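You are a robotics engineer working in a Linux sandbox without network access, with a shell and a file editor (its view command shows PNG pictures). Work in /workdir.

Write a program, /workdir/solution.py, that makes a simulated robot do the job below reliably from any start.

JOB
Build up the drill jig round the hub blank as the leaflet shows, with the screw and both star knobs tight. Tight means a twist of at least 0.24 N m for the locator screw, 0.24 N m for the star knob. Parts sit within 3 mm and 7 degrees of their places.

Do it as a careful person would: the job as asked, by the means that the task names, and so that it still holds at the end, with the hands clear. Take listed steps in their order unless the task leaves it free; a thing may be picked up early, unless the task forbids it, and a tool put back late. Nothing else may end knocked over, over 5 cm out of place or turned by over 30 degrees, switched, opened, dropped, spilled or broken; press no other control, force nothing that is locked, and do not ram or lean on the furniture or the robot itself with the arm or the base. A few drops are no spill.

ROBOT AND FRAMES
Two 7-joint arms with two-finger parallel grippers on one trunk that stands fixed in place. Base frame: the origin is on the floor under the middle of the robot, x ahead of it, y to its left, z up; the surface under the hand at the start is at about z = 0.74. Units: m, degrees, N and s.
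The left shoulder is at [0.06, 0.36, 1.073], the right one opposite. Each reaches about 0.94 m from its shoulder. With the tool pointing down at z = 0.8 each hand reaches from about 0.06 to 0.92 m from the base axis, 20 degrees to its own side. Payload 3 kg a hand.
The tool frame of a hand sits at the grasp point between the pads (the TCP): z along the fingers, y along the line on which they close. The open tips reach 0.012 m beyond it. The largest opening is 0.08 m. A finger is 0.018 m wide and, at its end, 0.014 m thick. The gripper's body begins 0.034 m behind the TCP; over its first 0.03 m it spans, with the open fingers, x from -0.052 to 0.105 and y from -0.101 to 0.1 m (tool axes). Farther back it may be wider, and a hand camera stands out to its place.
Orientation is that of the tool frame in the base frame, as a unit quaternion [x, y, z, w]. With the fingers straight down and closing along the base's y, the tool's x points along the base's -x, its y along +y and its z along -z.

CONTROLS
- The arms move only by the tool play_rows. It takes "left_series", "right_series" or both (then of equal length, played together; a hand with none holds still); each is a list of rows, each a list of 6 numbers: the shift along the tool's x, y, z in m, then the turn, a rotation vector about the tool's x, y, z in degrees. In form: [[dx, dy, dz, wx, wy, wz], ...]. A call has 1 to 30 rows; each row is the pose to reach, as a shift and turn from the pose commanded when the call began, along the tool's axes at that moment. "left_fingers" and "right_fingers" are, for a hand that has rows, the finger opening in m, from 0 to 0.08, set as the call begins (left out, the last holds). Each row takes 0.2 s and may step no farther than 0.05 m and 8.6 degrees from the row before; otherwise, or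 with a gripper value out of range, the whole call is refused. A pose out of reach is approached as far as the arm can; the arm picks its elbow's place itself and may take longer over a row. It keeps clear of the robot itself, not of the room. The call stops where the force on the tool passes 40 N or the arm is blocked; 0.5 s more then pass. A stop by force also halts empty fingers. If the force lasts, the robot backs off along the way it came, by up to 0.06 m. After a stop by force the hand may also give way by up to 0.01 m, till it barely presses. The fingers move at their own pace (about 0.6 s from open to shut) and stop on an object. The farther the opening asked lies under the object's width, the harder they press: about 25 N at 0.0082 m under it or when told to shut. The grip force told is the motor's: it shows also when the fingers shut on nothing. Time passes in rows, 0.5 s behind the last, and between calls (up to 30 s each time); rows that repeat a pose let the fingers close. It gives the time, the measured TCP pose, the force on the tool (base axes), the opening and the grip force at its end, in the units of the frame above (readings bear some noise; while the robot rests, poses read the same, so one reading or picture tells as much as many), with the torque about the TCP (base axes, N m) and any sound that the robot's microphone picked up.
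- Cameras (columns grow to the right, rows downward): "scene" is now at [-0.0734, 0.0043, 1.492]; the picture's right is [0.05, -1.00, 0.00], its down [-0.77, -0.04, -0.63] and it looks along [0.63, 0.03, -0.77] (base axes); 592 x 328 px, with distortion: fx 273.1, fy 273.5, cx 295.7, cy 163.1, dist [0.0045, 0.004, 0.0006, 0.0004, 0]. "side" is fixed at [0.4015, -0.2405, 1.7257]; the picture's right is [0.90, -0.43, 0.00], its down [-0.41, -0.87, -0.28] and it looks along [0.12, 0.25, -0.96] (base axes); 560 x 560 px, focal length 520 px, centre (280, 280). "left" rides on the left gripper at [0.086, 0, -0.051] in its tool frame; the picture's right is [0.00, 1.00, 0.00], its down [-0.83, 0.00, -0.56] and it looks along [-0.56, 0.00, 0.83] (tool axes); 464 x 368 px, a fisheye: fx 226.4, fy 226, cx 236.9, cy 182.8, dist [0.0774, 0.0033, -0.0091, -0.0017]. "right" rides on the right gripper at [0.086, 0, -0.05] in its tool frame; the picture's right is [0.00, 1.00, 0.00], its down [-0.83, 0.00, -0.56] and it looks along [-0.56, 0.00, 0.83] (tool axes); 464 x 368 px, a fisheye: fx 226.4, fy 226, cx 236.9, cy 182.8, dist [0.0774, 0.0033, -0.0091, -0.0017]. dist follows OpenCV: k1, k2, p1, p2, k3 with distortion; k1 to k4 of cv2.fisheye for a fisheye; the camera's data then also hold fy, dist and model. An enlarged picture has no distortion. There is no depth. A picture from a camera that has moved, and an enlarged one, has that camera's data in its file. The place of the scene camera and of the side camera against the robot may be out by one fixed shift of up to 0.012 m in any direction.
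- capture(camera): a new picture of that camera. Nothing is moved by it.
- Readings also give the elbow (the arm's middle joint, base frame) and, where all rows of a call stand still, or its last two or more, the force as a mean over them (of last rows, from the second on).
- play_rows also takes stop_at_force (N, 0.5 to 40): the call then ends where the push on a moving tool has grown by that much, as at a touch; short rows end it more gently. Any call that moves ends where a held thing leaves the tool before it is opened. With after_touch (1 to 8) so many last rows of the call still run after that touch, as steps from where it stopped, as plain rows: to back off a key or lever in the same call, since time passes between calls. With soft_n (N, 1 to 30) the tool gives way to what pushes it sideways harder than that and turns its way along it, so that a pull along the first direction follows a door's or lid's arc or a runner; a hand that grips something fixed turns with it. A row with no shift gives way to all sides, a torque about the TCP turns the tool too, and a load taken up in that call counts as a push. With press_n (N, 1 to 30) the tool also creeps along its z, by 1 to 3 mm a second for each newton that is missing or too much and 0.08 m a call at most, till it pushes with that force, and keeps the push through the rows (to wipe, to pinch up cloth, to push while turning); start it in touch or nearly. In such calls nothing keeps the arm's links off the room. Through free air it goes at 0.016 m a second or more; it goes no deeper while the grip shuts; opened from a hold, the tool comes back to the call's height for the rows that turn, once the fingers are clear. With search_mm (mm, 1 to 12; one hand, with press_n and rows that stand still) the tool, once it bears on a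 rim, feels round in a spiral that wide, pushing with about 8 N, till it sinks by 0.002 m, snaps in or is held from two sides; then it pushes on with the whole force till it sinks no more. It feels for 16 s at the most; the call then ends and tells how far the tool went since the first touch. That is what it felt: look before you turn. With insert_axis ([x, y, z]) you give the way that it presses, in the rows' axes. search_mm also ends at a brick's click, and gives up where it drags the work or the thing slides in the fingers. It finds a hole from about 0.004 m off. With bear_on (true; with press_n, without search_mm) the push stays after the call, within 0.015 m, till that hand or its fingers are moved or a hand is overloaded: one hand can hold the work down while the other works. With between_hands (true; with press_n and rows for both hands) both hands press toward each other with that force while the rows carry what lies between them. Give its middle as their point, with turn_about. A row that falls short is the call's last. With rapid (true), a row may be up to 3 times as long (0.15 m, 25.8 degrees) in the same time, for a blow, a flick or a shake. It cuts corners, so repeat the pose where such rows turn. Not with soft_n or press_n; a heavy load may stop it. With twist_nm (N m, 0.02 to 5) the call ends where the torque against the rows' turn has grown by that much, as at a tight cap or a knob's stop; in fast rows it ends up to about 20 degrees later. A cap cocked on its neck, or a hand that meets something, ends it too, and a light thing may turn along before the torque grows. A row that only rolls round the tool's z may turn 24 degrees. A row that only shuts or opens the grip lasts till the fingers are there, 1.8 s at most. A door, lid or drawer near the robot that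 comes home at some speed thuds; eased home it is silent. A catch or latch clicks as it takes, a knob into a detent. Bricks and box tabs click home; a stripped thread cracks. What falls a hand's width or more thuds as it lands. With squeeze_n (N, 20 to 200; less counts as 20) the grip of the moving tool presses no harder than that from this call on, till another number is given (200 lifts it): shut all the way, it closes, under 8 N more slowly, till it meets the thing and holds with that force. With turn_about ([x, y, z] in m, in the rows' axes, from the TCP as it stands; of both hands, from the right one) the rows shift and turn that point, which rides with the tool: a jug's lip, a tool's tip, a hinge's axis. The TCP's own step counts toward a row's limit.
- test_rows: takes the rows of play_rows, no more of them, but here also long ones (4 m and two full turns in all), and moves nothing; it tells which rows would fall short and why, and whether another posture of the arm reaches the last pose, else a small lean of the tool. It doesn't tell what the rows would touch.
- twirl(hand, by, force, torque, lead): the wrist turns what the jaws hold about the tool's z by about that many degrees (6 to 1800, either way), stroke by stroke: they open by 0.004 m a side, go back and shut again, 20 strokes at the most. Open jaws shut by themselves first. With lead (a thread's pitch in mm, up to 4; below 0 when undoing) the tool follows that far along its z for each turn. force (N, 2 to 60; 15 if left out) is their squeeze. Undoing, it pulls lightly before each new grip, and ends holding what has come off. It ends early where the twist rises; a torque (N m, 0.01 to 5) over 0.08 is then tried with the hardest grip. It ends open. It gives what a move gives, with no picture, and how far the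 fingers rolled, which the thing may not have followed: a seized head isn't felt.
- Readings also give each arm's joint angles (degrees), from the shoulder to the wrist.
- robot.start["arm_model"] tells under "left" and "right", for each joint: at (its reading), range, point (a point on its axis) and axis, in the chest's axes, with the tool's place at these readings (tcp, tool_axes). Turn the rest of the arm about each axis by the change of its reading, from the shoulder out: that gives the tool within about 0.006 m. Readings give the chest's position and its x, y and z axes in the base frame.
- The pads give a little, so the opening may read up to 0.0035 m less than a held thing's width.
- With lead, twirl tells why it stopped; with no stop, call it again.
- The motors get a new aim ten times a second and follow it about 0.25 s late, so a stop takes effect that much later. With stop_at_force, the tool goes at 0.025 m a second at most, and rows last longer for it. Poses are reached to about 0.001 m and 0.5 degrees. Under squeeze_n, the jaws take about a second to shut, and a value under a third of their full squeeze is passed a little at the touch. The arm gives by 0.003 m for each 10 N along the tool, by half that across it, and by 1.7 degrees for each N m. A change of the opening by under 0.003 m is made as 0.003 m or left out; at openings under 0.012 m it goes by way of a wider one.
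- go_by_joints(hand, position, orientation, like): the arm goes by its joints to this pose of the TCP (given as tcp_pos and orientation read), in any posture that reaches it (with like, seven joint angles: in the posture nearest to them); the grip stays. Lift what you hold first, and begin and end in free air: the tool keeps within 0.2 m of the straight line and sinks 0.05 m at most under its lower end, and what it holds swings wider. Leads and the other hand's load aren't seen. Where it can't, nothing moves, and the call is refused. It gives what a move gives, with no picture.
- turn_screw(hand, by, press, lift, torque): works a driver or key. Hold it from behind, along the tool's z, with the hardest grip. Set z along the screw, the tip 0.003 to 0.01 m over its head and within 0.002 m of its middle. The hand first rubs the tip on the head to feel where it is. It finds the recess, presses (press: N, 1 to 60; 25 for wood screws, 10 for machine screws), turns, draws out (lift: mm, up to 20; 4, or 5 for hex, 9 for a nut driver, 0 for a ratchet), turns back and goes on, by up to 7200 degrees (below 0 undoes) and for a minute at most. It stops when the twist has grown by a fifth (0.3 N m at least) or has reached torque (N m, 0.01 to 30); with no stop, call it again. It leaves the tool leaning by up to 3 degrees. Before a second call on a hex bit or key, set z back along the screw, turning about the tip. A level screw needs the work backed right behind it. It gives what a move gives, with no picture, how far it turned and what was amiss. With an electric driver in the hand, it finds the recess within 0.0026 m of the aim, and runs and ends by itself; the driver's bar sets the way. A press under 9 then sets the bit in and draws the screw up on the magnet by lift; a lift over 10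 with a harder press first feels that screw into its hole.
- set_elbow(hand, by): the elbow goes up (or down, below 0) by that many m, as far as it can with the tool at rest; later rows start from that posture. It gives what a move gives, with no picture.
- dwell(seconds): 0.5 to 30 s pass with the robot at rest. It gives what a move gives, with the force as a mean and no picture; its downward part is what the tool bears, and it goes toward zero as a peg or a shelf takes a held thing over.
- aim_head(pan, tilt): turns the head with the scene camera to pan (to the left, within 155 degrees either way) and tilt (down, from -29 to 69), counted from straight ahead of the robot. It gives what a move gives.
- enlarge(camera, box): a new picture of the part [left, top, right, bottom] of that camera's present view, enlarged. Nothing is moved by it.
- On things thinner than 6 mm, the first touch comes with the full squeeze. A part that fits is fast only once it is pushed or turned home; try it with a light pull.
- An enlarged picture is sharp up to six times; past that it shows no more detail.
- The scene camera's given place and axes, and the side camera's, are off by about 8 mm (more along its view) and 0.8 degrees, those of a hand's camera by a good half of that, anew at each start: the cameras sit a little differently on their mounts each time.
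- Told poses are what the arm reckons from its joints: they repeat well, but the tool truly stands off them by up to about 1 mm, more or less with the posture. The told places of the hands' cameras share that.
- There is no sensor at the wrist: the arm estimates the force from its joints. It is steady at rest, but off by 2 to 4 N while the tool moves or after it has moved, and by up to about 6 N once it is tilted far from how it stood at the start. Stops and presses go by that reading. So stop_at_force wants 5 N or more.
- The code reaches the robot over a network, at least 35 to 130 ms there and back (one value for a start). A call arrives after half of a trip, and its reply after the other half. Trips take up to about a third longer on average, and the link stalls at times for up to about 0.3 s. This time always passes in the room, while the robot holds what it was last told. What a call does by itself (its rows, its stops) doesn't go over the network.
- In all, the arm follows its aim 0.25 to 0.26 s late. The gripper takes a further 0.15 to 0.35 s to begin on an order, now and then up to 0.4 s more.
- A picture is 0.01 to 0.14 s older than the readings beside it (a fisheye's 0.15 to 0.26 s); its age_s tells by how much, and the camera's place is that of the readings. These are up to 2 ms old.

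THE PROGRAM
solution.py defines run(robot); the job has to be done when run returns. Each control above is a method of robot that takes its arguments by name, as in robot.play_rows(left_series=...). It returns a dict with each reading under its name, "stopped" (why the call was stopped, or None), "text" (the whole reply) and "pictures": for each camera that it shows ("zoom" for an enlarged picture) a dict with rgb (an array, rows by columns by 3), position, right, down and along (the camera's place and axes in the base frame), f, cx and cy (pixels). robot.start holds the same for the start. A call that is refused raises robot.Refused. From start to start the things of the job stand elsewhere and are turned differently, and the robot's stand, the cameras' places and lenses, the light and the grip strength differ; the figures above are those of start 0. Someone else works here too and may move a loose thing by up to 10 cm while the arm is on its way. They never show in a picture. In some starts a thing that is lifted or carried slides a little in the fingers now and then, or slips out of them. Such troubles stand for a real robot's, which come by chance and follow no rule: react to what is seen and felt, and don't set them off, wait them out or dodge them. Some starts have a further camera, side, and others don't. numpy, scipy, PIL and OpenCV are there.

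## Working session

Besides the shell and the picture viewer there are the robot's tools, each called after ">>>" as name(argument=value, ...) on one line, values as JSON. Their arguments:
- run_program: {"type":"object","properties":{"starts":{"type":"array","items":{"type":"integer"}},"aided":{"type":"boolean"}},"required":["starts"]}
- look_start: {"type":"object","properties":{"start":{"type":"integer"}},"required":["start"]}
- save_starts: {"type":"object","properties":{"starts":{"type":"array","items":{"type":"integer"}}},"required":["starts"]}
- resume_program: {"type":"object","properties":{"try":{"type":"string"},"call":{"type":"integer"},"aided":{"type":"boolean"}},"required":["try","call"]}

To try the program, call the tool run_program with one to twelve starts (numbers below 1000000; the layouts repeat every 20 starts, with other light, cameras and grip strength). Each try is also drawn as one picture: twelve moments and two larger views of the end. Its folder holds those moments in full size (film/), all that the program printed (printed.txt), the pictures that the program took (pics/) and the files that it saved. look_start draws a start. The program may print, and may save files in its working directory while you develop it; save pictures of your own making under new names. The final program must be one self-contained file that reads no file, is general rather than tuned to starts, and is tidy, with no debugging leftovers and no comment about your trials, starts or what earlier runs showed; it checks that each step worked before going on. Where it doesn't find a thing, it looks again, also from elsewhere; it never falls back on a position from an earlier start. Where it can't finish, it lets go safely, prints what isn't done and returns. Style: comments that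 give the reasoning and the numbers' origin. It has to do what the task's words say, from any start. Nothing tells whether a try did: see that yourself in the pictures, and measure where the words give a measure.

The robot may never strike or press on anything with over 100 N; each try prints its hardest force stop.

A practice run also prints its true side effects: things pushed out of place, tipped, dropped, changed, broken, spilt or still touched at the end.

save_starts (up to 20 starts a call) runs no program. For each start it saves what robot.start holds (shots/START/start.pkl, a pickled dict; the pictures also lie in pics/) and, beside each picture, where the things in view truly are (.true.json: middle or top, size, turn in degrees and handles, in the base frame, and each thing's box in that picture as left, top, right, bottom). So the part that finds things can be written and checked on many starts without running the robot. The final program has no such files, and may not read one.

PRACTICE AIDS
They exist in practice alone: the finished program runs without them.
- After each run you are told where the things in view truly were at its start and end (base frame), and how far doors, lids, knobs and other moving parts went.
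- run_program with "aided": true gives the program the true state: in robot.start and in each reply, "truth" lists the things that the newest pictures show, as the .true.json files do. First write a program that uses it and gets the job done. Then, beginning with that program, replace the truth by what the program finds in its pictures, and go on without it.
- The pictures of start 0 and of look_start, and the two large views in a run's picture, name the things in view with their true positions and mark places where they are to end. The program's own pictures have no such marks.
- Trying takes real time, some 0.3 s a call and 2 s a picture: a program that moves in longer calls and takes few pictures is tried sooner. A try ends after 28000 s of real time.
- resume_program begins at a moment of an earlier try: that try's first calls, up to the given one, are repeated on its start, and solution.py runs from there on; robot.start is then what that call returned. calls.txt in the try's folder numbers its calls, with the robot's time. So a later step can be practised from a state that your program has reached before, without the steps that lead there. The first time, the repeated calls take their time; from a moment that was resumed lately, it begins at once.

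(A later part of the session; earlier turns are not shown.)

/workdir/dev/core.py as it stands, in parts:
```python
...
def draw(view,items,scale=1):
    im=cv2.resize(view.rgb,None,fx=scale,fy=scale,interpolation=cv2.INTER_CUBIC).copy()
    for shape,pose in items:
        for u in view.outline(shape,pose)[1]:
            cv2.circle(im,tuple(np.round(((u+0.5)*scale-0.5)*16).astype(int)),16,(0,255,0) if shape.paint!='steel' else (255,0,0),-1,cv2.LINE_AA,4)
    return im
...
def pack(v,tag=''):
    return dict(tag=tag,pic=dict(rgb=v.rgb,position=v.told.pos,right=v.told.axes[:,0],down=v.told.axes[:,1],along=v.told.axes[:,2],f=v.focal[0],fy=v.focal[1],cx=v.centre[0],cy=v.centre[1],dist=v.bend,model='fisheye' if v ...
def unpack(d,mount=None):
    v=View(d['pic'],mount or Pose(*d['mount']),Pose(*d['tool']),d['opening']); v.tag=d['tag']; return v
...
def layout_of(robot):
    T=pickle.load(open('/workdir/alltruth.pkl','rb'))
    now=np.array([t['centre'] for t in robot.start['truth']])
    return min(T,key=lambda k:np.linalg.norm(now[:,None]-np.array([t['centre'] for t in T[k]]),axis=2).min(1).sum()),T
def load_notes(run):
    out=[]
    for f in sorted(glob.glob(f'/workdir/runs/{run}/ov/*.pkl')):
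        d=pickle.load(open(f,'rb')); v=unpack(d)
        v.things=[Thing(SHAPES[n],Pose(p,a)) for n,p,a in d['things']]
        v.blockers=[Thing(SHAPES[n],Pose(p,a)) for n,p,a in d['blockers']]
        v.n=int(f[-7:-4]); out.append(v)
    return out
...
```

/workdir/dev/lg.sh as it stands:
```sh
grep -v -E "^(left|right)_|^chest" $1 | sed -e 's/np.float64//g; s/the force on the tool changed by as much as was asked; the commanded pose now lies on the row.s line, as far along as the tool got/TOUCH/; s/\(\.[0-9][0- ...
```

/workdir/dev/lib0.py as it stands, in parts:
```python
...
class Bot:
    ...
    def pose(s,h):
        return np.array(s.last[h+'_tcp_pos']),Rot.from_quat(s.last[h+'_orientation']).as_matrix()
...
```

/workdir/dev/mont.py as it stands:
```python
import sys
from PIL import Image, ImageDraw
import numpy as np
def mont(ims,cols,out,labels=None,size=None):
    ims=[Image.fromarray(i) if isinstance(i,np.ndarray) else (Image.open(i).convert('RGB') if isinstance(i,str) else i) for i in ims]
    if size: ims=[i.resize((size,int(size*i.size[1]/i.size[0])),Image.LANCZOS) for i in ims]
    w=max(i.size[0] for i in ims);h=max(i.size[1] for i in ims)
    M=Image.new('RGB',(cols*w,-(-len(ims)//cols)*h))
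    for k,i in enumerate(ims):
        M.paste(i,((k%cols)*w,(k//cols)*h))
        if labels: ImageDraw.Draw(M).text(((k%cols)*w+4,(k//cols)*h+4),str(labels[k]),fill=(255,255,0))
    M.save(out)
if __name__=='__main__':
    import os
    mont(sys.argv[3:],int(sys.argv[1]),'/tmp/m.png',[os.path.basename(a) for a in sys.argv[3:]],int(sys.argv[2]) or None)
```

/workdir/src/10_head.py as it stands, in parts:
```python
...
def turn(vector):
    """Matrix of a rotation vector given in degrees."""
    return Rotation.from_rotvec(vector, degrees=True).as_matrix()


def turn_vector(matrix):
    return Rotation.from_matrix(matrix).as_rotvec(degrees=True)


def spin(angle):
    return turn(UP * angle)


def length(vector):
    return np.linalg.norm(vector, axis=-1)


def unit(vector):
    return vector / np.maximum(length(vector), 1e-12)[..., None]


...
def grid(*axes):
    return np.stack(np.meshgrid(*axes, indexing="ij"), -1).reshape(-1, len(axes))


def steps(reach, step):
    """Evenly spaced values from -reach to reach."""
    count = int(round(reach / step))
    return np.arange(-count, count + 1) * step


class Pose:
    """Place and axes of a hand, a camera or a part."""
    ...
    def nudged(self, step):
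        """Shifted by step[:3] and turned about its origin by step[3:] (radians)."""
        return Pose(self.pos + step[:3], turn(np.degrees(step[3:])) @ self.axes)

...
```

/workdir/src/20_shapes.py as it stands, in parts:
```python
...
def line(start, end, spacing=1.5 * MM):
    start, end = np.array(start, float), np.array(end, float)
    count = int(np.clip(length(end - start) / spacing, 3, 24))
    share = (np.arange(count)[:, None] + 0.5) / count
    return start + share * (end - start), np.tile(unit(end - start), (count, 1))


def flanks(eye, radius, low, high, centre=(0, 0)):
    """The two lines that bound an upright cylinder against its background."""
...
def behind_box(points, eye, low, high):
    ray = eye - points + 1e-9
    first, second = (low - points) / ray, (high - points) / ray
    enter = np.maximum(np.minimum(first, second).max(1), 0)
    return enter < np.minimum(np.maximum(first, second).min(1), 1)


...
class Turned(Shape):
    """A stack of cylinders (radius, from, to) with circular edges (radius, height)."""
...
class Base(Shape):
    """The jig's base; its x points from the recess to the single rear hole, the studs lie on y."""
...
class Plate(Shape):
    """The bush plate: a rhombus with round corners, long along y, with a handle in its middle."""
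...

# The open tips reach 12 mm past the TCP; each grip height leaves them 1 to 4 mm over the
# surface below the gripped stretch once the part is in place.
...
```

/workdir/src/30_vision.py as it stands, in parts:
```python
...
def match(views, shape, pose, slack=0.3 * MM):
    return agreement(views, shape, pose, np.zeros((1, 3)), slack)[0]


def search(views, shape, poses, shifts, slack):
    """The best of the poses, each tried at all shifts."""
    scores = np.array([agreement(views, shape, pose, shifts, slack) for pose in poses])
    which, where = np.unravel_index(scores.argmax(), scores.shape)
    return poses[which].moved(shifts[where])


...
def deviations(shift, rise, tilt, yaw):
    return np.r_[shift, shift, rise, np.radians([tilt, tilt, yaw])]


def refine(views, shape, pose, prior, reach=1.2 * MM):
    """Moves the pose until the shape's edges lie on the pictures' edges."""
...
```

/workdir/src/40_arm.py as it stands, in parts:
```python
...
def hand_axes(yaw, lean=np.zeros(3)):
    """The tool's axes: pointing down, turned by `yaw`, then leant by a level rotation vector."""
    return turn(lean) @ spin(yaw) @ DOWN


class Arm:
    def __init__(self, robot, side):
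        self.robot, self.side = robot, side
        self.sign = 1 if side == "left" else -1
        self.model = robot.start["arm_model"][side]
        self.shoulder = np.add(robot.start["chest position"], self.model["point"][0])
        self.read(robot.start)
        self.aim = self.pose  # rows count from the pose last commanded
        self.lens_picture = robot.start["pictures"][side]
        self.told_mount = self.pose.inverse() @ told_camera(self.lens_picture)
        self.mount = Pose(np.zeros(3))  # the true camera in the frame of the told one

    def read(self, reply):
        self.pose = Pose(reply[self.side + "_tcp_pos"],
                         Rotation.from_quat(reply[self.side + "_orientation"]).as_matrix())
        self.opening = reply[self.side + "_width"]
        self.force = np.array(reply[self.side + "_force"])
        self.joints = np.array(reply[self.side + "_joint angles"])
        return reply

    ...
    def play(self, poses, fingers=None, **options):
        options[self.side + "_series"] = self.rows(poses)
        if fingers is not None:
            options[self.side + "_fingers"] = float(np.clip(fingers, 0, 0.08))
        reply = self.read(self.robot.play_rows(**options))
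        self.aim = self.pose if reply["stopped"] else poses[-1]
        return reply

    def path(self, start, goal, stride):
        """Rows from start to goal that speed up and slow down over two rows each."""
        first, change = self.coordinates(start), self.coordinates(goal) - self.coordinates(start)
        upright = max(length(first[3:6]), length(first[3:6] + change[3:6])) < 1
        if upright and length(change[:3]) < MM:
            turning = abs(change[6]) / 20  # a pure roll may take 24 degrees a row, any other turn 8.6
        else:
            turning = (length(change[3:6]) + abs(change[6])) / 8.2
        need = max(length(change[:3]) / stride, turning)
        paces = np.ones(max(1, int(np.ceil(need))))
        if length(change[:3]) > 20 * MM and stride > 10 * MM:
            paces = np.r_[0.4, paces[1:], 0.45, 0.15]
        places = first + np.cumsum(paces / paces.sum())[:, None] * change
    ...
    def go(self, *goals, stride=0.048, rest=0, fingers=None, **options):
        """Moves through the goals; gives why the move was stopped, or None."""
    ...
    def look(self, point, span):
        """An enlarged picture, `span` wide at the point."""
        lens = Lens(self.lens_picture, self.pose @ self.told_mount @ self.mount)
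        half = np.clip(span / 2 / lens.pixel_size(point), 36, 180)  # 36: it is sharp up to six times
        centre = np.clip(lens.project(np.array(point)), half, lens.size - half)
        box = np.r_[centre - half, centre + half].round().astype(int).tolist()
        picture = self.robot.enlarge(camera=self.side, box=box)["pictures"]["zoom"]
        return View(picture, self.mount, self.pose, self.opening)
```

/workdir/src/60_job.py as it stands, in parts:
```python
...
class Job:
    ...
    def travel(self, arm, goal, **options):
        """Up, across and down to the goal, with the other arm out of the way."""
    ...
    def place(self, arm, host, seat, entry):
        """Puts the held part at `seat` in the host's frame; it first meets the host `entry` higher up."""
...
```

View /tmp/m.png

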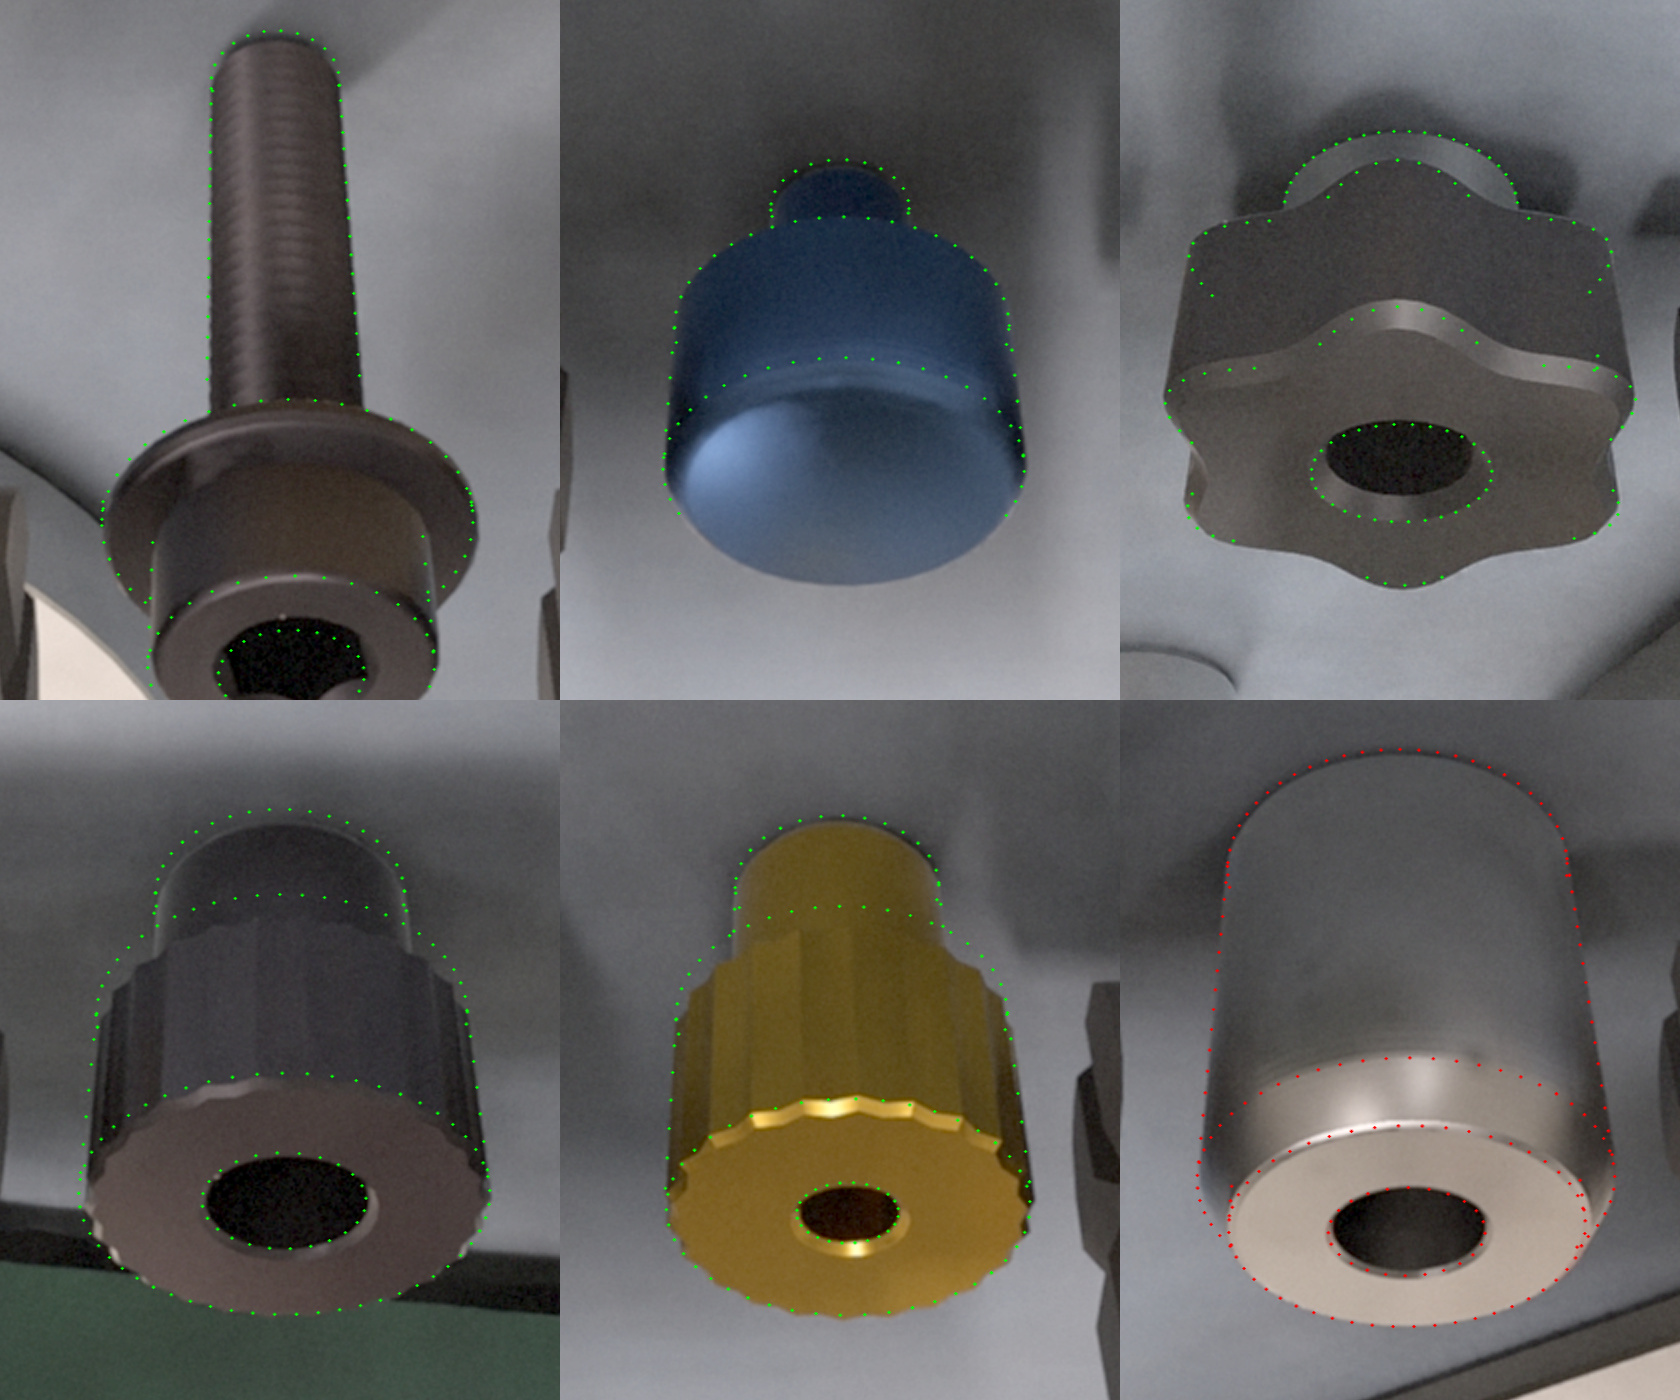

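```bash
cd /workdir; cat > /tmp/a.py <<'E'
exec(open('/workdir/dev/core.py').read())
N=load_notes('007_start7')+load_notes('007_start0')+load_notes('007_start4')
spec={
 LOCATOR:([(12,0.5,24),(10,24,27)],[(12,0.5),(12,24),(10,27),(4.4,27)]),
 SCREW:([(4,0.7,33.5),(9,33.5,35),(6.5,35,42.5)],[(4,0.7),(9,33.5),(9,35),(6.5,42.5),(3.5,43)]),
 BUTTON:([(4,0.8,9),(9,9.3,17.5)],[(4,0.8),(9,9.3),(8.3,18.3)]),
 HUB:([(46,0.5,10),(20,10,28)],[(46,0.5),(46,10),(20,10),(20,28),(12.4,28)]),
 SLEEVE:([(11,0.7,41)],[(11,0.7),(11,41),(10.2,42),(5.5,41.2)]),
 KNOB:([(10,0,9),(16,10,22.3)],[(10,0),(16,10),(15.7,22.5),(5.2,22)]),
 LARGE_BUSH:([(8,1,12),(10.8,12,21.8)],[(8,1),(10.8,12),(10.8,21.9),(4.2,21.9)]),
 SMALL_BUSH:([(6,1,12),(8.8,12,21.8)],[(6,1),(8.8,12),(8.8,21.9),(2.6,21.9)])}
for sh,(stack,rings) in spec.items():
    inst=[([a,b],b.things[0].pose) for a,b in zip(N,N[1:]) if a.tag=='near' and b.tag=='at' and b.things[0].shape is sh and match([b],*b.things[0])>0.35]
    rings=np.array(rings,float); lob=sh.lobes/MM
    mk=lambda rr:Turned(sh.name,sh.paint,0,0,stack,rr,lob)
    for it in range(3):
        m=mk(rings); inst=[(vs,refine(vs,m,p,deviations(.003,.003,.01,5))) for vs,p in inst]
        sc=[]
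        for i in range(len(rings)):
            best=(-9,)
            for dr in np.arange(-0.3,0.31,0.15):
              for dh in np.arange(-0.6,0.61,0.3):
                one=mk([rings[i]+[dr,dh]]); one.smooth=[]; 
                one.cylinders=[(r-0.35*MM,a+0.6*MM,b-0.6*MM) for r,a,b in m.cylinders]
                s=np.mean([match(vs,one,p,0.2*MM) for vs,p in inst[:5]])
                if s>best[0]: best=(s,dr,dh)
            rings[i]+=best[1:]; sc.append(round(best[0],2))
    print(sh.name,len(inst),rings.round(2).tolist(),sc,'z',np.array([p.pos[2]-0.74 for _,p in inst]).round(4)*1e3,'match',np.mean([match(vs,mk(rings),p) for vs,p in inst]).round(2),flush=True)
E
time python3 /tmp/a.py
```

```text
centre locator 3 [[12.15, 1.4], [12.0, 24.3], [10.15, 27.0], [4.4, 27.0]] [np.float64(0.48), np.float64(0.41), np.float64(0.68), np.float64(0.92)] z [-1.1 -0.5 -0.6] match 0.62
locator screw 3 [[4.0, 0.7], [9.0, 35.3], [9.0, 35.3], [6.35, 42.5], [3.8, 42.7]] [np.float64(0.63), np.float64(0.72), np.float64(0.72), np.float64(0.74), np.float64(0.6)] z [-0.2  0.6  0.6] match 0.78
rest button 8 [[3.55, 0.2], [9.0, 9.0], [8.0, 18.6]] [np.float64(0.35), np.float64(0.68), np.float64(0.71)] z [-0.5 -1.5  0.2  0.3  1.3  0.5  0.7  0.5] match 0.74
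hub blank 3 [[46.15, 0.5], [46.15, 9.7], [20.3, 9.7], [20.15, 28.0], [12.4, 28.0]] [np.float64(0.64), np.float64(0.92), np.float64(0.63), np.float64(0.6), np.float64(0.98)] z [-0.9 -0.8 -1.1] match 0.79
spacer sleeve 4 [[11.15, 1.0], [11.0, 41.0], [10.2, 42.0], [5.35, 41.2]] [np.float64(0.44), np.float64(0.54), np.float64(0.55), np.float64(0.8)] z [-0.5  0.   0.1 -0.2] match 0.58
star knob 5 [[10.15, 0.3], [15.85, 9.4], [15.1, 22.8], [5.35, 21.7]] [np.float64(0.43), np.float64(0.28), np.float64(0.36), np.float64(0.76)] z [-1.2 -1.   0.2 -0.3 -0.4] match 0.43
large drill bush 4 [[7.25, 0.7], [10.95, 12.0], [10.95, 21.9], [4.5, 21.9]] [np.float64(0.47), np.float64(0.34), np.float64(0.52), np.float64(0.84)] z [-0.3 -1.8 -0.3 -1.6] match 0.63
small drill bush 4 [[5.55, 1.0], [8.8, 11.7], [8.95, 21.9], [2.45, 21.9]] [np.float64(0.63), np.float64(0.42), np.float64(0.67), np.float64(0.9)] z [-0.4 -1.5  0.2 -0.4] match 0.72
real	0m17.100s
user	0m13.697s
sys	0m3.466s
```

```bash
cd /workdir; sh dev/lg.sh runs/007_start0/log.txt 150 | grep -E "^==|hold|in hand|lifted|down|let go|Error|Trouble|near fit|File|line" | sed -n '6,22p;48,90p'; sh dev/lg.sh runs/007_start7/log.txt 150 | sed -n '/== bush plate/,$p' | grep -E "^==|hold|in hand|down|let go|twirl t"
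```

```text
   in hand [-0.3436 -0.2814 22.7699] tilt [ 0.0283 -0.0134  0.    ] yaw 98.9867
   in hand [-0.4002  0.1542 23.0547] tilt [ 0.1263 -0.376   0.    ] yaw 119.7273
   down None [ 0.8088 -0.1925 -0.2992] [-1.5  2.1  7.6]
   let go [-0.1397 -0.2086 -0.667 ] in jig [ 0.6473 -0.4741 17.0375] 0.3813
== locator screw left [0.755 0.08  0.74 ]
   [9] near fit 0.73 [([0.7549, 0.0768, 0.7361], (-90.0))]
   down stopped in row 6 (left hand): TOUCH [-0.1061 -0.1642 12.3738]
   hold [ 2.5657  0.147  57.491 ] width 0.0 19.7 [ 0.4 -0.5 -0.1]
   lifted None 0.0 [ 0.5 -0.9  0.2]
   in hand [ 2.408   0.3937 57.3219] tilt [0.4661 0.2497 0.    ] yaw -89.9831
   in hand [ 2.5188 -0.1372 57.4566] tilt [0.3029 0.2295 0.    ] yaw -100.4436
   down None [-0.0663  0.8892 -2.9784] [-0.5  0.4  0. ]
   let go [-0.3942  0.5021 -0.2725] in jig [-0.4747  1.2274 13.7902] 0.2142
== rest button left [0.52  0.128 0.74 ]
   [18] near fit 0.82 [([0.5192, 0.1281, 0.7398], (-4.0))]
   down None [ 0.569   0.8569 -0.1682]
   hold [-0.7912 -0.8035 22.881 ] width 0.0167 24.9 [-0.7  0.7  3.8]
   down None [ 1.4458  1.7677 -0.0439]
   hold [-0.4889 -2.2347 24.7165] width 0.0398 25.2 [-0.2  0.5  0.7]
   lifted None 0.0398 [-0.1  0.8 -1.3]
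   in hand [-0.4786 -0.3266 24.8017] tilt [ 0.1351 -0.1425  0.    ] yaw -133.9597
   in hand [-0.469  -0.3898 24.7756] tilt [0.1255 0.0046 0.    ] yaw -150.1429
   down stopped in row 7 (left hand): TOUCH [1.8835 0.8646 1.4004] [0.1 0.3 0.1]
   let go [ 0.9477  0.1736 -0.2911] in jig [-2.3357 -0.7612 29.2992] 0.3115
== spacer sleeve left [ 0.399 -0.116  0.74 ]
   [51] near fit 0.63 [([0.3974, -0.1147, 0.7421], (-118.0))]
   down None [-0.9687 -0.1666  0.4267]
   hold [-2.1747  1.1543 41.446 ] width 0.0214 25.2 [-0.5  0.   1.3]
   lifted None 0.0214 [ 0.   0.6 -0.3]
   in hand [-1.9721 -0.006  41.8535] tilt [-0.3267 -0.042   0.    ] yaw -118.1622
   in hand [-2.1817  0.2088 41.4518] tilt [-0.312  -0.1489  0.    ] yaw -140.3040
   down stopped in row 6 (left hand): TOUCH [0.3363 0.1474 1.8841] [0.1 1.6 1.8]
   let go [-0.6227  0.1445 -0.3101] in jig [ 0.6594 72.2993 21.2734] 0.3124
== spacer sleeve right [ 0.595 -0.288  0.74 ]
   [60] near fit 0.00 [([0.591, -0.2865, 0.7392], (-159.0))]
   down None [-4.0249  1.306  -0.4456]
   hold [-1.614  -4.4946 38.1742] width 0.0 19.9 [0.4 0.7 0.9]
   lifted None 0.0 [ 0.7 -0.3 -1.4]
   in hand [-1.5995 -0.0385 38.1936] tilt [ 0.4474 -0.4278  0.    ] yaw -159.0020
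   in hand [-1.8571  0.0402 37.9852] tilt [ 0.4756 -0.3826  0.    ] yaw -140.3406
   down stopped in row 8 (right hand): TOUCH [-3.3715  1.8138 41.1005] [ 1.4 -1.4 -0.5]
   let go [-0.8702  0.5904 -0.0822] in jig [-11.0122 -77.435   60.7921] 0.1756
== bush plate left [0.433 0.18  0.74 ]
   [69] near fit 0.89 [([0.4314, 0.1788, 0.7388], (2.3))]
   down None [-0.8867 -0.2107  0.2184]
   hold [-0.9202  0.5201 30.0476] width 0.0207 25.2 [-0.9 -0.4  2.9]
   lifted None 0.0207 [-1.3  0.8 -3.4]
   in hand [-0.9262 -0.0105 29.69  ] tilt [-0.005   0.4382  0.    ] yaw 2.3469
   in hand [-1.2419  0.4441 29.6918] tilt [0.12   0.3962 0.    ] yaw -0.3950
   down stopped in row 5 (left hand): TOUCH [-1.2786 -0.6522 23.4087] [ 0.1 -0.5 -1.1]
   let go [ 0.0716 -0.3721  0.496 ] in jig [ 1.6181  0.2673 73.7023] 0.2253
== star knob left [0.443 0.044 0.74 ]
   [78] near fit 0.64 [([0.4419, 0.0438, 0.7404], (73.0))]
   down None [ 0.1097 -0.1853 -0.5176]
   hold [ 0.0956  0.0421 22.5238] width 0.0306 24.8 [-0.3 -0.2  0.2]
   lifted None 0.0306 [ 0.3 -0.2  0.3]
   in hand [-0.0359 -0.1843 22.7872] tilt [ 0.0444 -0.3126  0.    ] yaw 72.8840
  File "solution.py", line 14, in run
  File "/workdir/src/60_job.py", line 241, in build
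  File "/workdir/src/60_job.py", line 224, in fit
== bush plate left [0.322 0.244 0.74 ]
   down None [ 0.4898 -1.0887  0.4613]
   hold [ 1.8917  1.3692 29.3833] width 0.0209 35.2 [-1.  -2.3  0.7]
   in hand [ 1.8798 -0.0808 28.9633] tilt [0.5133 0.0907 0.    ] yaw -32.2058
   in hand [ 1.8669 -0.1867 29.21  ] tilt [0.1879 0.0807 0.    ] yaw -0.0256
   down stopped in row 3 (left hand): TOUCH [ 0.9749  0.2739 22.8944] [-2.5  0.7 -2.5]
   let go [-0.3845 -0.473  -0.0469] in jig [ 0.5866  0.0092 73.4417] 1.0614
== star knob right [ 0.391 -0.27   0.74 ]
   down None [ 0.9005  0.6609 -1.4609]
   hold [ 1.2426  0.8397 20.7437] width 0.0307 35.0 [-0.5 -0.4  1.7]
   in hand [ 1.2608 -0.0986 20.7306] tilt [-0.1364 -0.4156  0.    ] yaw -13.9387
   in hand [ 1.2736 -0.0029 20.9214] tilt [-0.1581 -0.4294  0.    ] yaw -28.6844
   down stopped in row 1 (right hand): TOUCH [-0.4644 -0.0572 -4.9574] [-0.6  0.3  0.8]
   twirl t: 572.1
   twirl t: 637.7
   twirl t: 675.0
   let go [-0.1417 -0.3791 -0.2696] in jig [ 0.8812 72.7697 73.7957] 0.3140
== star knob right [ 0.648 -0.071  0.74 ]
   down None [-0.4204 -0.8904  0.8219]
   hold [ 0.3457 -1.1312 23.622 ] width 0.0307 35.2 [ 1.4 -0.2  1.5]
   in hand [ 0.1824 -0.1016 23.7129] tilt [ 0.0212 -0.5186  0.    ] yaw -140.4089
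   in hand [ 0.2929 -0.3974 23.6878] tilt [ 0.0736 -0.5229  0.    ] yaw 139.5650
   down None [ 0.5763 -0.5977 -0.4622] [1.6 0.8 7.6]
   twirl t: 771.2
   twirl t: 838.4
   twirl t: 898.5
   let go [-0.1614 -0.3174 -0.4566] in jig [ -1.5111 -70.8133  76.3124] 0.4033
== large drill bush left [ 0.442 -0.053  0.74 ]
   down None [-1.9348 -0.1201 -0.3811]
   hold [-1.1275 -0.0706 22.843 ] width 0.0209 35.4 [-0.3 -2.2 -0.1]
   in hand [-1.3218  0.1715 22.9567] tilt [0.0566 0.1485 0.    ] yaw 60.0031
   in hand [-1.5081  0.3816 22.4681] tilt [0.086  0.3148 0.    ] yaw -20.2248
   down stopped in row 7 (left hand): TOUCH [-0.6351  0.8694  1.1621] [2.2 1.8 2.4]
   let go [ 0.0996 -0.2256 -1.617 ] in jig [-24.715   25.7482  62.7086] 1.0131
== large drill bush right [ 0.579 -0.287  0.74 ]
   down None [ 2.2106 -0.9224  1.0073]
   hold [ 2.1621  1.6525 23.5173] width 0.0209 35.0 [0.2 1.4 1.1]
   in hand [ 2.0264 -0.2778 24.0378] tilt [-0.0806 -0.3205  0.    ] yaw 70.9951
   in hand [ 2.0987  0.1425 23.8531] tilt [-0.0436 -0.3811  0.    ] yaw 129.8138
   down stopped in row 4 (right hand): TOUCH [ 2.489  -0.3687  7.7422] [-0.3  0.9  0.6]
   let go [ 0.7317 -0.2131 -1.1278] in jig [ 19.2508 -27.3354  70.1665] 0.6675
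== small drill bush left [ 0.303 -0.054  0.74 ]
   down None [-2.9959  0.1862 -0.1439]
   hold [ 1.772   3.365  22.6246] width 0.0169 35.6 [-2.1 -1.1  1.1]
   in hand [ 1.6204  0.977  22.9169] tilt [-0.3512  0.0392  0.    ] yaw -159.9915
   in hand [ 1.7639  0.9582 22.9463] tilt [-0.1299  0.2631  0.    ] yaw -159.9919
   down stopped in row 5 (left hand): TOUCH [-2.5508 -1.5414 10.4896] [-2.2 -0.8 -0.8]
   let go [ 0.4368  1.0701 -1.3388] in jig [25.0641 24.3661 62.6773] 0.1827
== small drill bush right [ 0.474 -0.252  0.74 ]
   down None [-1.9377  0.7799 -5.249 ]
   hold [ 2.0385 -1.5311 18.7419] width 0.0168 35.0 [-0.5  1.7  1.7]
   in hand [ 2.0777  0.0144 19.1824] tilt [0.1697 0.1342 0.    ] yaw 68.0289
   in hand [ 2.1128 -0.3813 19.059 ] tilt [0.0979 0.0157 0.    ] yaw 30.6127
   down stopped in row 4 (right hand): TOUCH [-1.8155  0.91    9.2433] [ 1.5 -0.9  1.8]
   let go [-0.2839 -0.3975 -0.2363] in jig [-25.0999 -22.96    67.3595] 0.4495
```

```bash
cd /workdir; python3 - <<'E'
s=open('src/20_shapes.py').read()
i=s.index('# The open tips reach 12 mm')
s=s[:i]+'''class Key(Shape):
    """The hex key, standing on its tip: a shaft under a T-handle with round edges that lies along x."""
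    name, paint = "hex key", "yellow"
    height, radius, grip, width, rounding = np.array([114, 36, 108, 15, 4]) * MM
    half = np.array([35.5, 7.5, 9]) * MM  # of the handle
    grip_yaws = np.array([0, 180])
    cylinders = [(3.3 * MM, 0, 80 * MM)]

    def curves(self, eye):
        curves, middle = flanks(eye, *self.cylinders[0]), UP * (self.height - self.half[2])
        core = self.half - self.rounding
        for along, first, second in (np.roll(np.eye(3), k, 0) for k in range(3)):
            for a, b in itertools.product((first, -first), (second, -second)):
                edge = middle + (a + b) * core
                out = unit(np.cross(along, eye - edge))
                out *= np.sign(out @ a)
                if out @ b > 0:  # only then does this round edge bound the handle against its background
                    edge = edge + out * self.rounding
                    curves.append(line(edge - along * core, edge + along * core))
        return curves

    def hides(self, points, eye):
        middle, inner = UP * (self.height - self.half[2]), self.half - 0.5 * self.rounding
        return behind_box(points, eye, middle - inner, middle + inner)

    def skin(self):
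        return grid(steps(self.half[0], 4 * MM), steps(self.half[1], 4 * MM), [self.height])


# The open tips reach 12 mm past the TCP; each grip height leaves them 1 to 4 mm over the
# surface below the gripped stretch once the part is in place.
BASE, PLATE, KEY = Base(), Plate(), Key()
LOCATOR = Turned("centre locator", "steel", 24, 24, [(12, 0, 24.3), (10.1, 24.3, 27)],
                 [(12, 1), (12, 24.3), (10.1, 27), (4.4, 27), (4.4, 0)])
SCREW = Turned("locator screw", "black", 49.5, 13, [(4, 0, 35), (9, 35, 35.6), (6.5, 35.6, 42.6)],
               [(4, 0.7), (9, 35.3), (6.4, 42.6), (3.8, 42.6)])
BUTTON = Turned("rest button", "blue", 23, 18, [(3.9, 0, 9), (9, 9, 17), (8, 17, 18.6)],
                [(3.7, 0.4), (9, 9), (8, 18.6)])
HUB = Turned("hub blank", "steel", 25, 40, [(46, 0, 9.8), (20, 9.8, 28)],
             [(46, 0.5), (46, 9.8), (20.2, 9.8), (20.1, 28), (12.4, 28), (12.4, 0)])
SLEEVE = Turned("spacer sleeve", "steel", 39, 22, [(11, 0, 41), (10.2, 41, 42)],
                [(11, 1), (11, 41), (10.2, 42), (5.4, 42), (5.4, 0)])
KNOB = Turned("star knob", "black", 23, 31, [(10, 0, 9.5), (16, 9.5, 22.6)],
              [(10.1, 0.3), (15.9, 9.5), (15.5, 22.6), (5.3, 22.6), (5.3, 0)], lobes=2)
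LARGE_BUSH = Turned("large drill bush", "black", 25.5, 22, [(7.9, 0, 12), (10.9, 12, 22)],
                    [(7.4, 0.7), (10.9, 12), (10.9, 22), (4.5, 22), (4.5, 0)])
SMALL_BUSH = Turned("small drill bush", "brass", 25.5, 18, [(5.9, 0, 12), (8.9, 12, 22)],
                    [(5.6, 0.9), (8.9, 12), (8.9, 22), (2.5, 22), (2.5, 0)])


'''
open('src/20_shapes.py','w').write(s)
E
cat > /tmp/a.py <<'E'
exec(open('/workdir/dev/core.py').read())
T=pickle.load(open('alltruth.pkl','rb'))
inst=[]
for s in (0,12,27):
    V=[unpack(d) for d in pickle.load(open(f'runs/006_start{s}/views.pkl','rb'))]
    B=[t for t in T[s%20] if t['name']=='jig base'][0]['centre']
    vs=[v for v in V if v.tag=='key']
    p=Pose([B[0]-0.19,B[1]-0.18,0.74])
    p=search(vs,KEY,[Pose(p.pos,spin(a)) for a in range(75,106,5)],grid(steps(.04,.002),steps(.04,.002),[0]),2*MM)
    p=refine(vs,KEY,p,deviations(.003,.005,.01,5),3*MM)
    inst.append([vs,p]); print(p.pos,p.yaw,match(vs,KEY,p))
for it in range(4):
    for i in range(4):
        best=(-1,)
        h0=KEY.half.copy(); r0=KEY.rounding
        for d in (-1,-.4,0,.4,1):
            KEY.half=h0.copy(); KEY.rounding=r0
            if i<3: KEY.half[i]+=d*MM
            else: KEY.rounding+=d*MM
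            s=np.mean([match(vs,KEY,refine(vs,KEY,p,deviations(.003,.005,.01,5))) for vs,p in inst])
            if s>best[0]: best=(s,KEY.half,KEY.rounding)
        KEY.half,KEY.rounding=best[1:]
    for x in inst: x[1]=refine(x[0],KEY,x[1],deviations(.003,.005,.01,5))
    print(best,[p.pos for _,p in inst])
mont([draw(v,[(KEY,p)]) for vs,p in inst[:2] for v in vs],3,'/tmp/m.png')
# leaflet slope from start 0: front edge and a point on it
E
python3 /tmp/a.py
```

```text
[ 0.4682 -0.1648  0.7393] 86.84340869984719 0.7382501522936936
[ 0.4608 -0.1979  0.7414] 80.04159128397326 0.5976359616597663
[ 0.3113 -0.1959  0.7394] 77.37884892571009 0.53545491743867
(np.float64(0.6532667030153467), array([0.0355, 0.0079, 0.0094]), np.float64(0.004)) [array([ 0.4681, -0.1648,  0.739 ]), array([ 0.4607, -0.1978,  0.7419]), array([ 0.3115, -0.196 ,  0.7392])]
(np.float64(0.6532535200559417), array([0.0355, 0.0079, 0.0094]), np.float64(0.004)) [array([ 0.4681, -0.1648,  0.739 ]), array([ 0.4607, -0.1978,  0.7419]), array([ 0.3115, -0.196 ,  0.7392])]
(np.float64(0.6532472689853975), array([0.0355, 0.0079, 0.0094]), np.float64(0.004)) [array([ 0.4681, -0.1648,  0.739 ]), array([ 0.4607, -0.1978,  0.7419]), array([ 0.3115, -0.196 ,  0.7392])]
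(np.float64(0.6532499863614133), array([0.0355, 0.0079, 0.0094]), np.float64(0.004)) [array([ 0.4681, -0.1648,  0.739 ]), array([ 0.4607, -0.1978,  0.7419]), array([ 0.3115, -0.196 ,  0.7392])]
```

View /tmp/m.png

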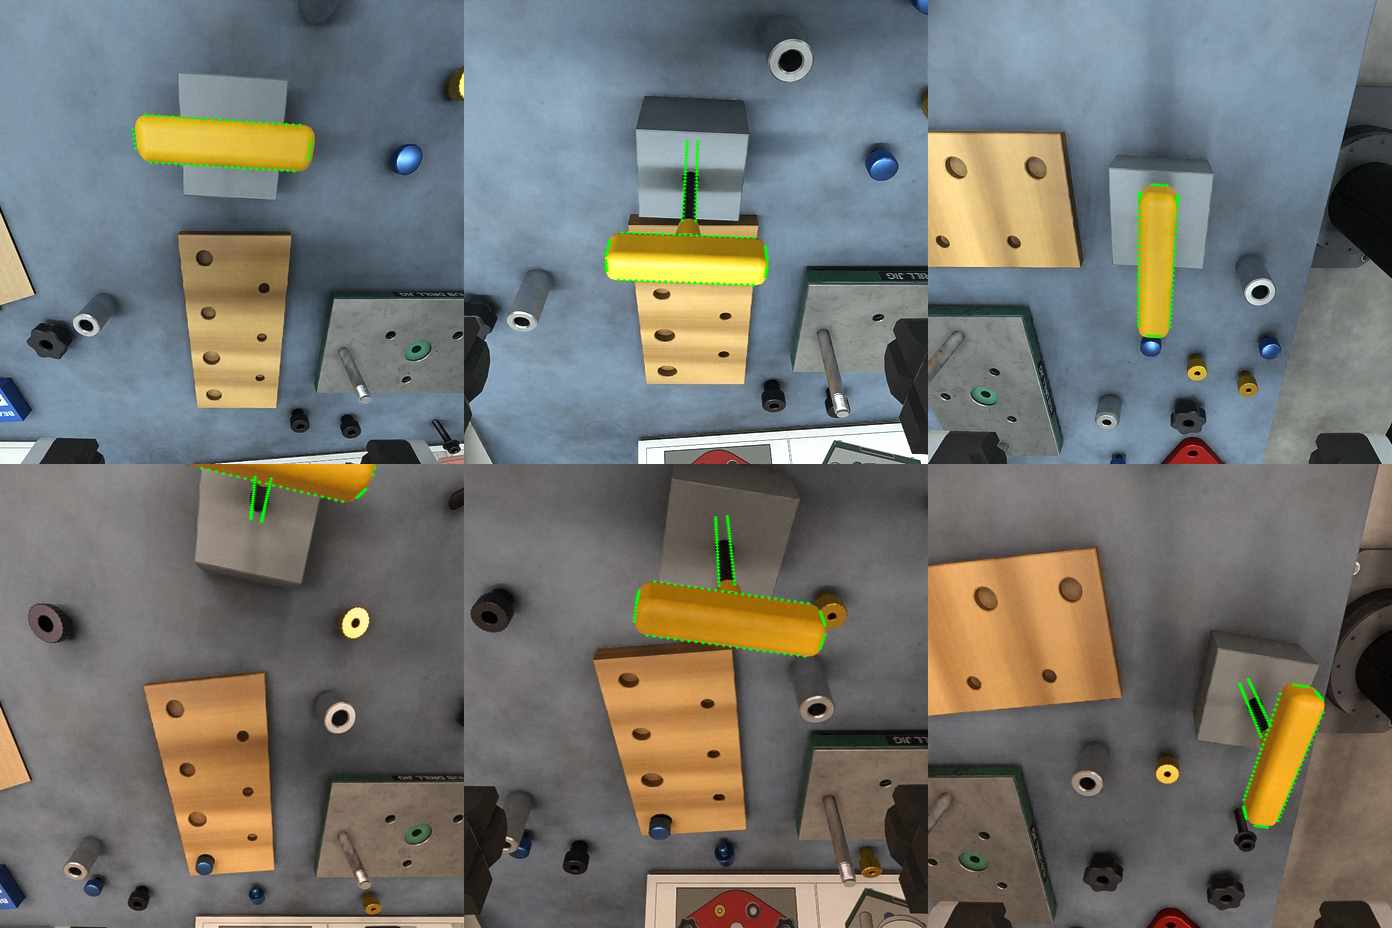

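```bash
cd /workdir; python3 - <<'E'
s=open('src/20_shapes.py').read()
s=s.replace("np.array([114, 36, 108, 15, 4])","np.array([114, 36, 108, 16, 4])").replace("[35.5, 7.5, 9]","[35.5, 7.9, 9.4]")
open('src/20_shapes.py','w').write(s)
s=open('src/40_arm.py').read()
s=s.replace('''        reply = self.read(self.robot.play_rows(**options))
        self.aim = self.pose if reply["stopped"] else poses[-1]
        return reply
''','''        reply = self.read(self.robot.play_rows(**options))
        # The robot does not tell its commanded pose, and stops and feeling moves change it. So the
        # reckoned one is drawn towards the measured one: gently while the gap is no more than the
        # joints' sticking (under 1 mm and half a degree), else all the way.
        shift = self.pose.pos - poses[-1].pos
        twist = turn_vector(self.pose.axes @ poses[-1].axes.T)
        self.aim = poses[-1].nudged(np.r_[shift * (1 if length(shift) > MM else 0.35),
                                          np.radians(twist) * (1 if length(twist) > 0.6 else 0.35)])
        return reply

    def work(self, control, **options):
        """Runs one of the robot's own routines, which leaves the hand where it ends."""
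        reply = self.read(control(hand=self.side, **options))
        self.aim = self.pose
        return reply
''')
s=s.replace("self.aim = self.pose  # rows count from the pose last commanded","self.aim = self.pose  # rows count from the pose last commanded\n        self.held = None  # a Thing, with its pose in the tool frame")
s=s.replace('''        box = np.r_[centre - half, centre + half].round().astype(int).tolist()
        picture = self.robot''','''        return self.enlarge(np.r_[centre - half, centre + half].round().astype(int).tolist())

    def enlarge(self, box):
        picture = self.robot''')
open('src/40_arm.py','w').write(s)
E
cat >> dev/core.py <<'E'
class Timed:
    """dev only: real time per control, and the non-reading lines of replies"""
    def __init__(s,r): s.r=r; s.start=r.start; s.Refused=r.Refused; s.T={}; s.last=None
    def __getattr__(s,n):
        import time
        def f(**k):
            t=time.time(); rep=getattr(s.r,n)(**k); e=s.T.setdefault(n,[0,0]); e[0]+=1; e[1]+=time.time()-t
            if n in('twirl','turn_screw') or k.get('search_mm') or k.get('press_n') or (rep.get('stopped') and 'as much as was asked' not in rep['stopped']) or 'sound' in rep.get('text',''):
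                import re
                print('   >>',n,rep.get('t'),rep.get('stopped'),'|',' / '.join(l for l in rep['text'].split('\n') if not re.match(r'(left_|right_|chest|t:|head pan)',l))[:700])
            if 'truth' in rep: s.last=rep['truth']
            return rep
        return f
E
cat > solution.py <<'E'
exec(open('/workdir/dev/core.py').read())
import time,traceback
def run(robot):
    out=sys.stdout; sys.stdout=open('log.txt','w',buffering=1); t0=time.time(); D=[]
    robot=Timed(robot)
    try:
        k,T=layout_of(robot); job=Job(robot)
        B=[t for t in T[k] if t['name']=='jig base'][0]['centre']; jig=Pose([B[0],B[1],0.74])
        BOX=[100,0,374,274]
        for a in job.arms:
            if a.sign>0:
                job.travel(a,Pose([0.55,0.03,1.05],DOWN)); D.append(pack(a.enlarge(BOX),'lookout'))
            views=[];fits=[]
            for yaw, back, height, lean in ((20, 0.04, 0.15, 0), (-60, 0.04, 0.15, 0), (-150, 0.04, 0.15, 0),
                                        (-90, 0, 0.17, -20), (-90, 0.02, 0.17, 22), (-30, 0, 0.22, 0)):
                axes = hand_axes(a.sign * yaw)
                goal = Pose(jig.pos + UP * height - back * axes[:, 0], axes @ turn([0, lean, 0]))
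                if views: a.go(goal, rest=1)
                else: job.travel(a, goal, rest=1)
                print((a.pose.pos-goal.pos)/MM,turn_vector(a.pose.axes@goal.axes.T))
                views.append(a.look(jig.pos + UP * 0.03, 0.22)); D.append(pack(views[-1],a.side+' cal'))
            for x,y in ([(-0.04,0.02),(-0.04,0.21),(-0.18,0.21),(-0.18,0.02),(-0.32,0.02),(-0.32,0.21)] if a.sign>0 else [(-0.04,-0.14),(-0.04,-0.33),(-0.18,-0.33),(-0.18,-0.14),(-0.32,-0.14),(-0.32,-0.33)]):
                goal=Pose(jig.pos+[x+0.086,y,0.23],DOWN)
                st=a.go(goal); print(st,(a.pose.pos-goal.pos)/MM,turn_vector(a.pose.axes@goal.axes.T))
                D.append(pack(a.enlarge(BOX),a.side+' survey'))
    except Exception: traceback.print_exc(file=sys.stdout)
    pickle.dump(D,open('views.pkl','wb'))
    print(time.time()-t0,robot.T)
    sys.stdout=out
E
(sleep 100; top -b -n 3 -d 20 | grep -A14 "^top" > /tmp/top.txt) > /dev/null 2>&1 &
```

```text
(no output)
```

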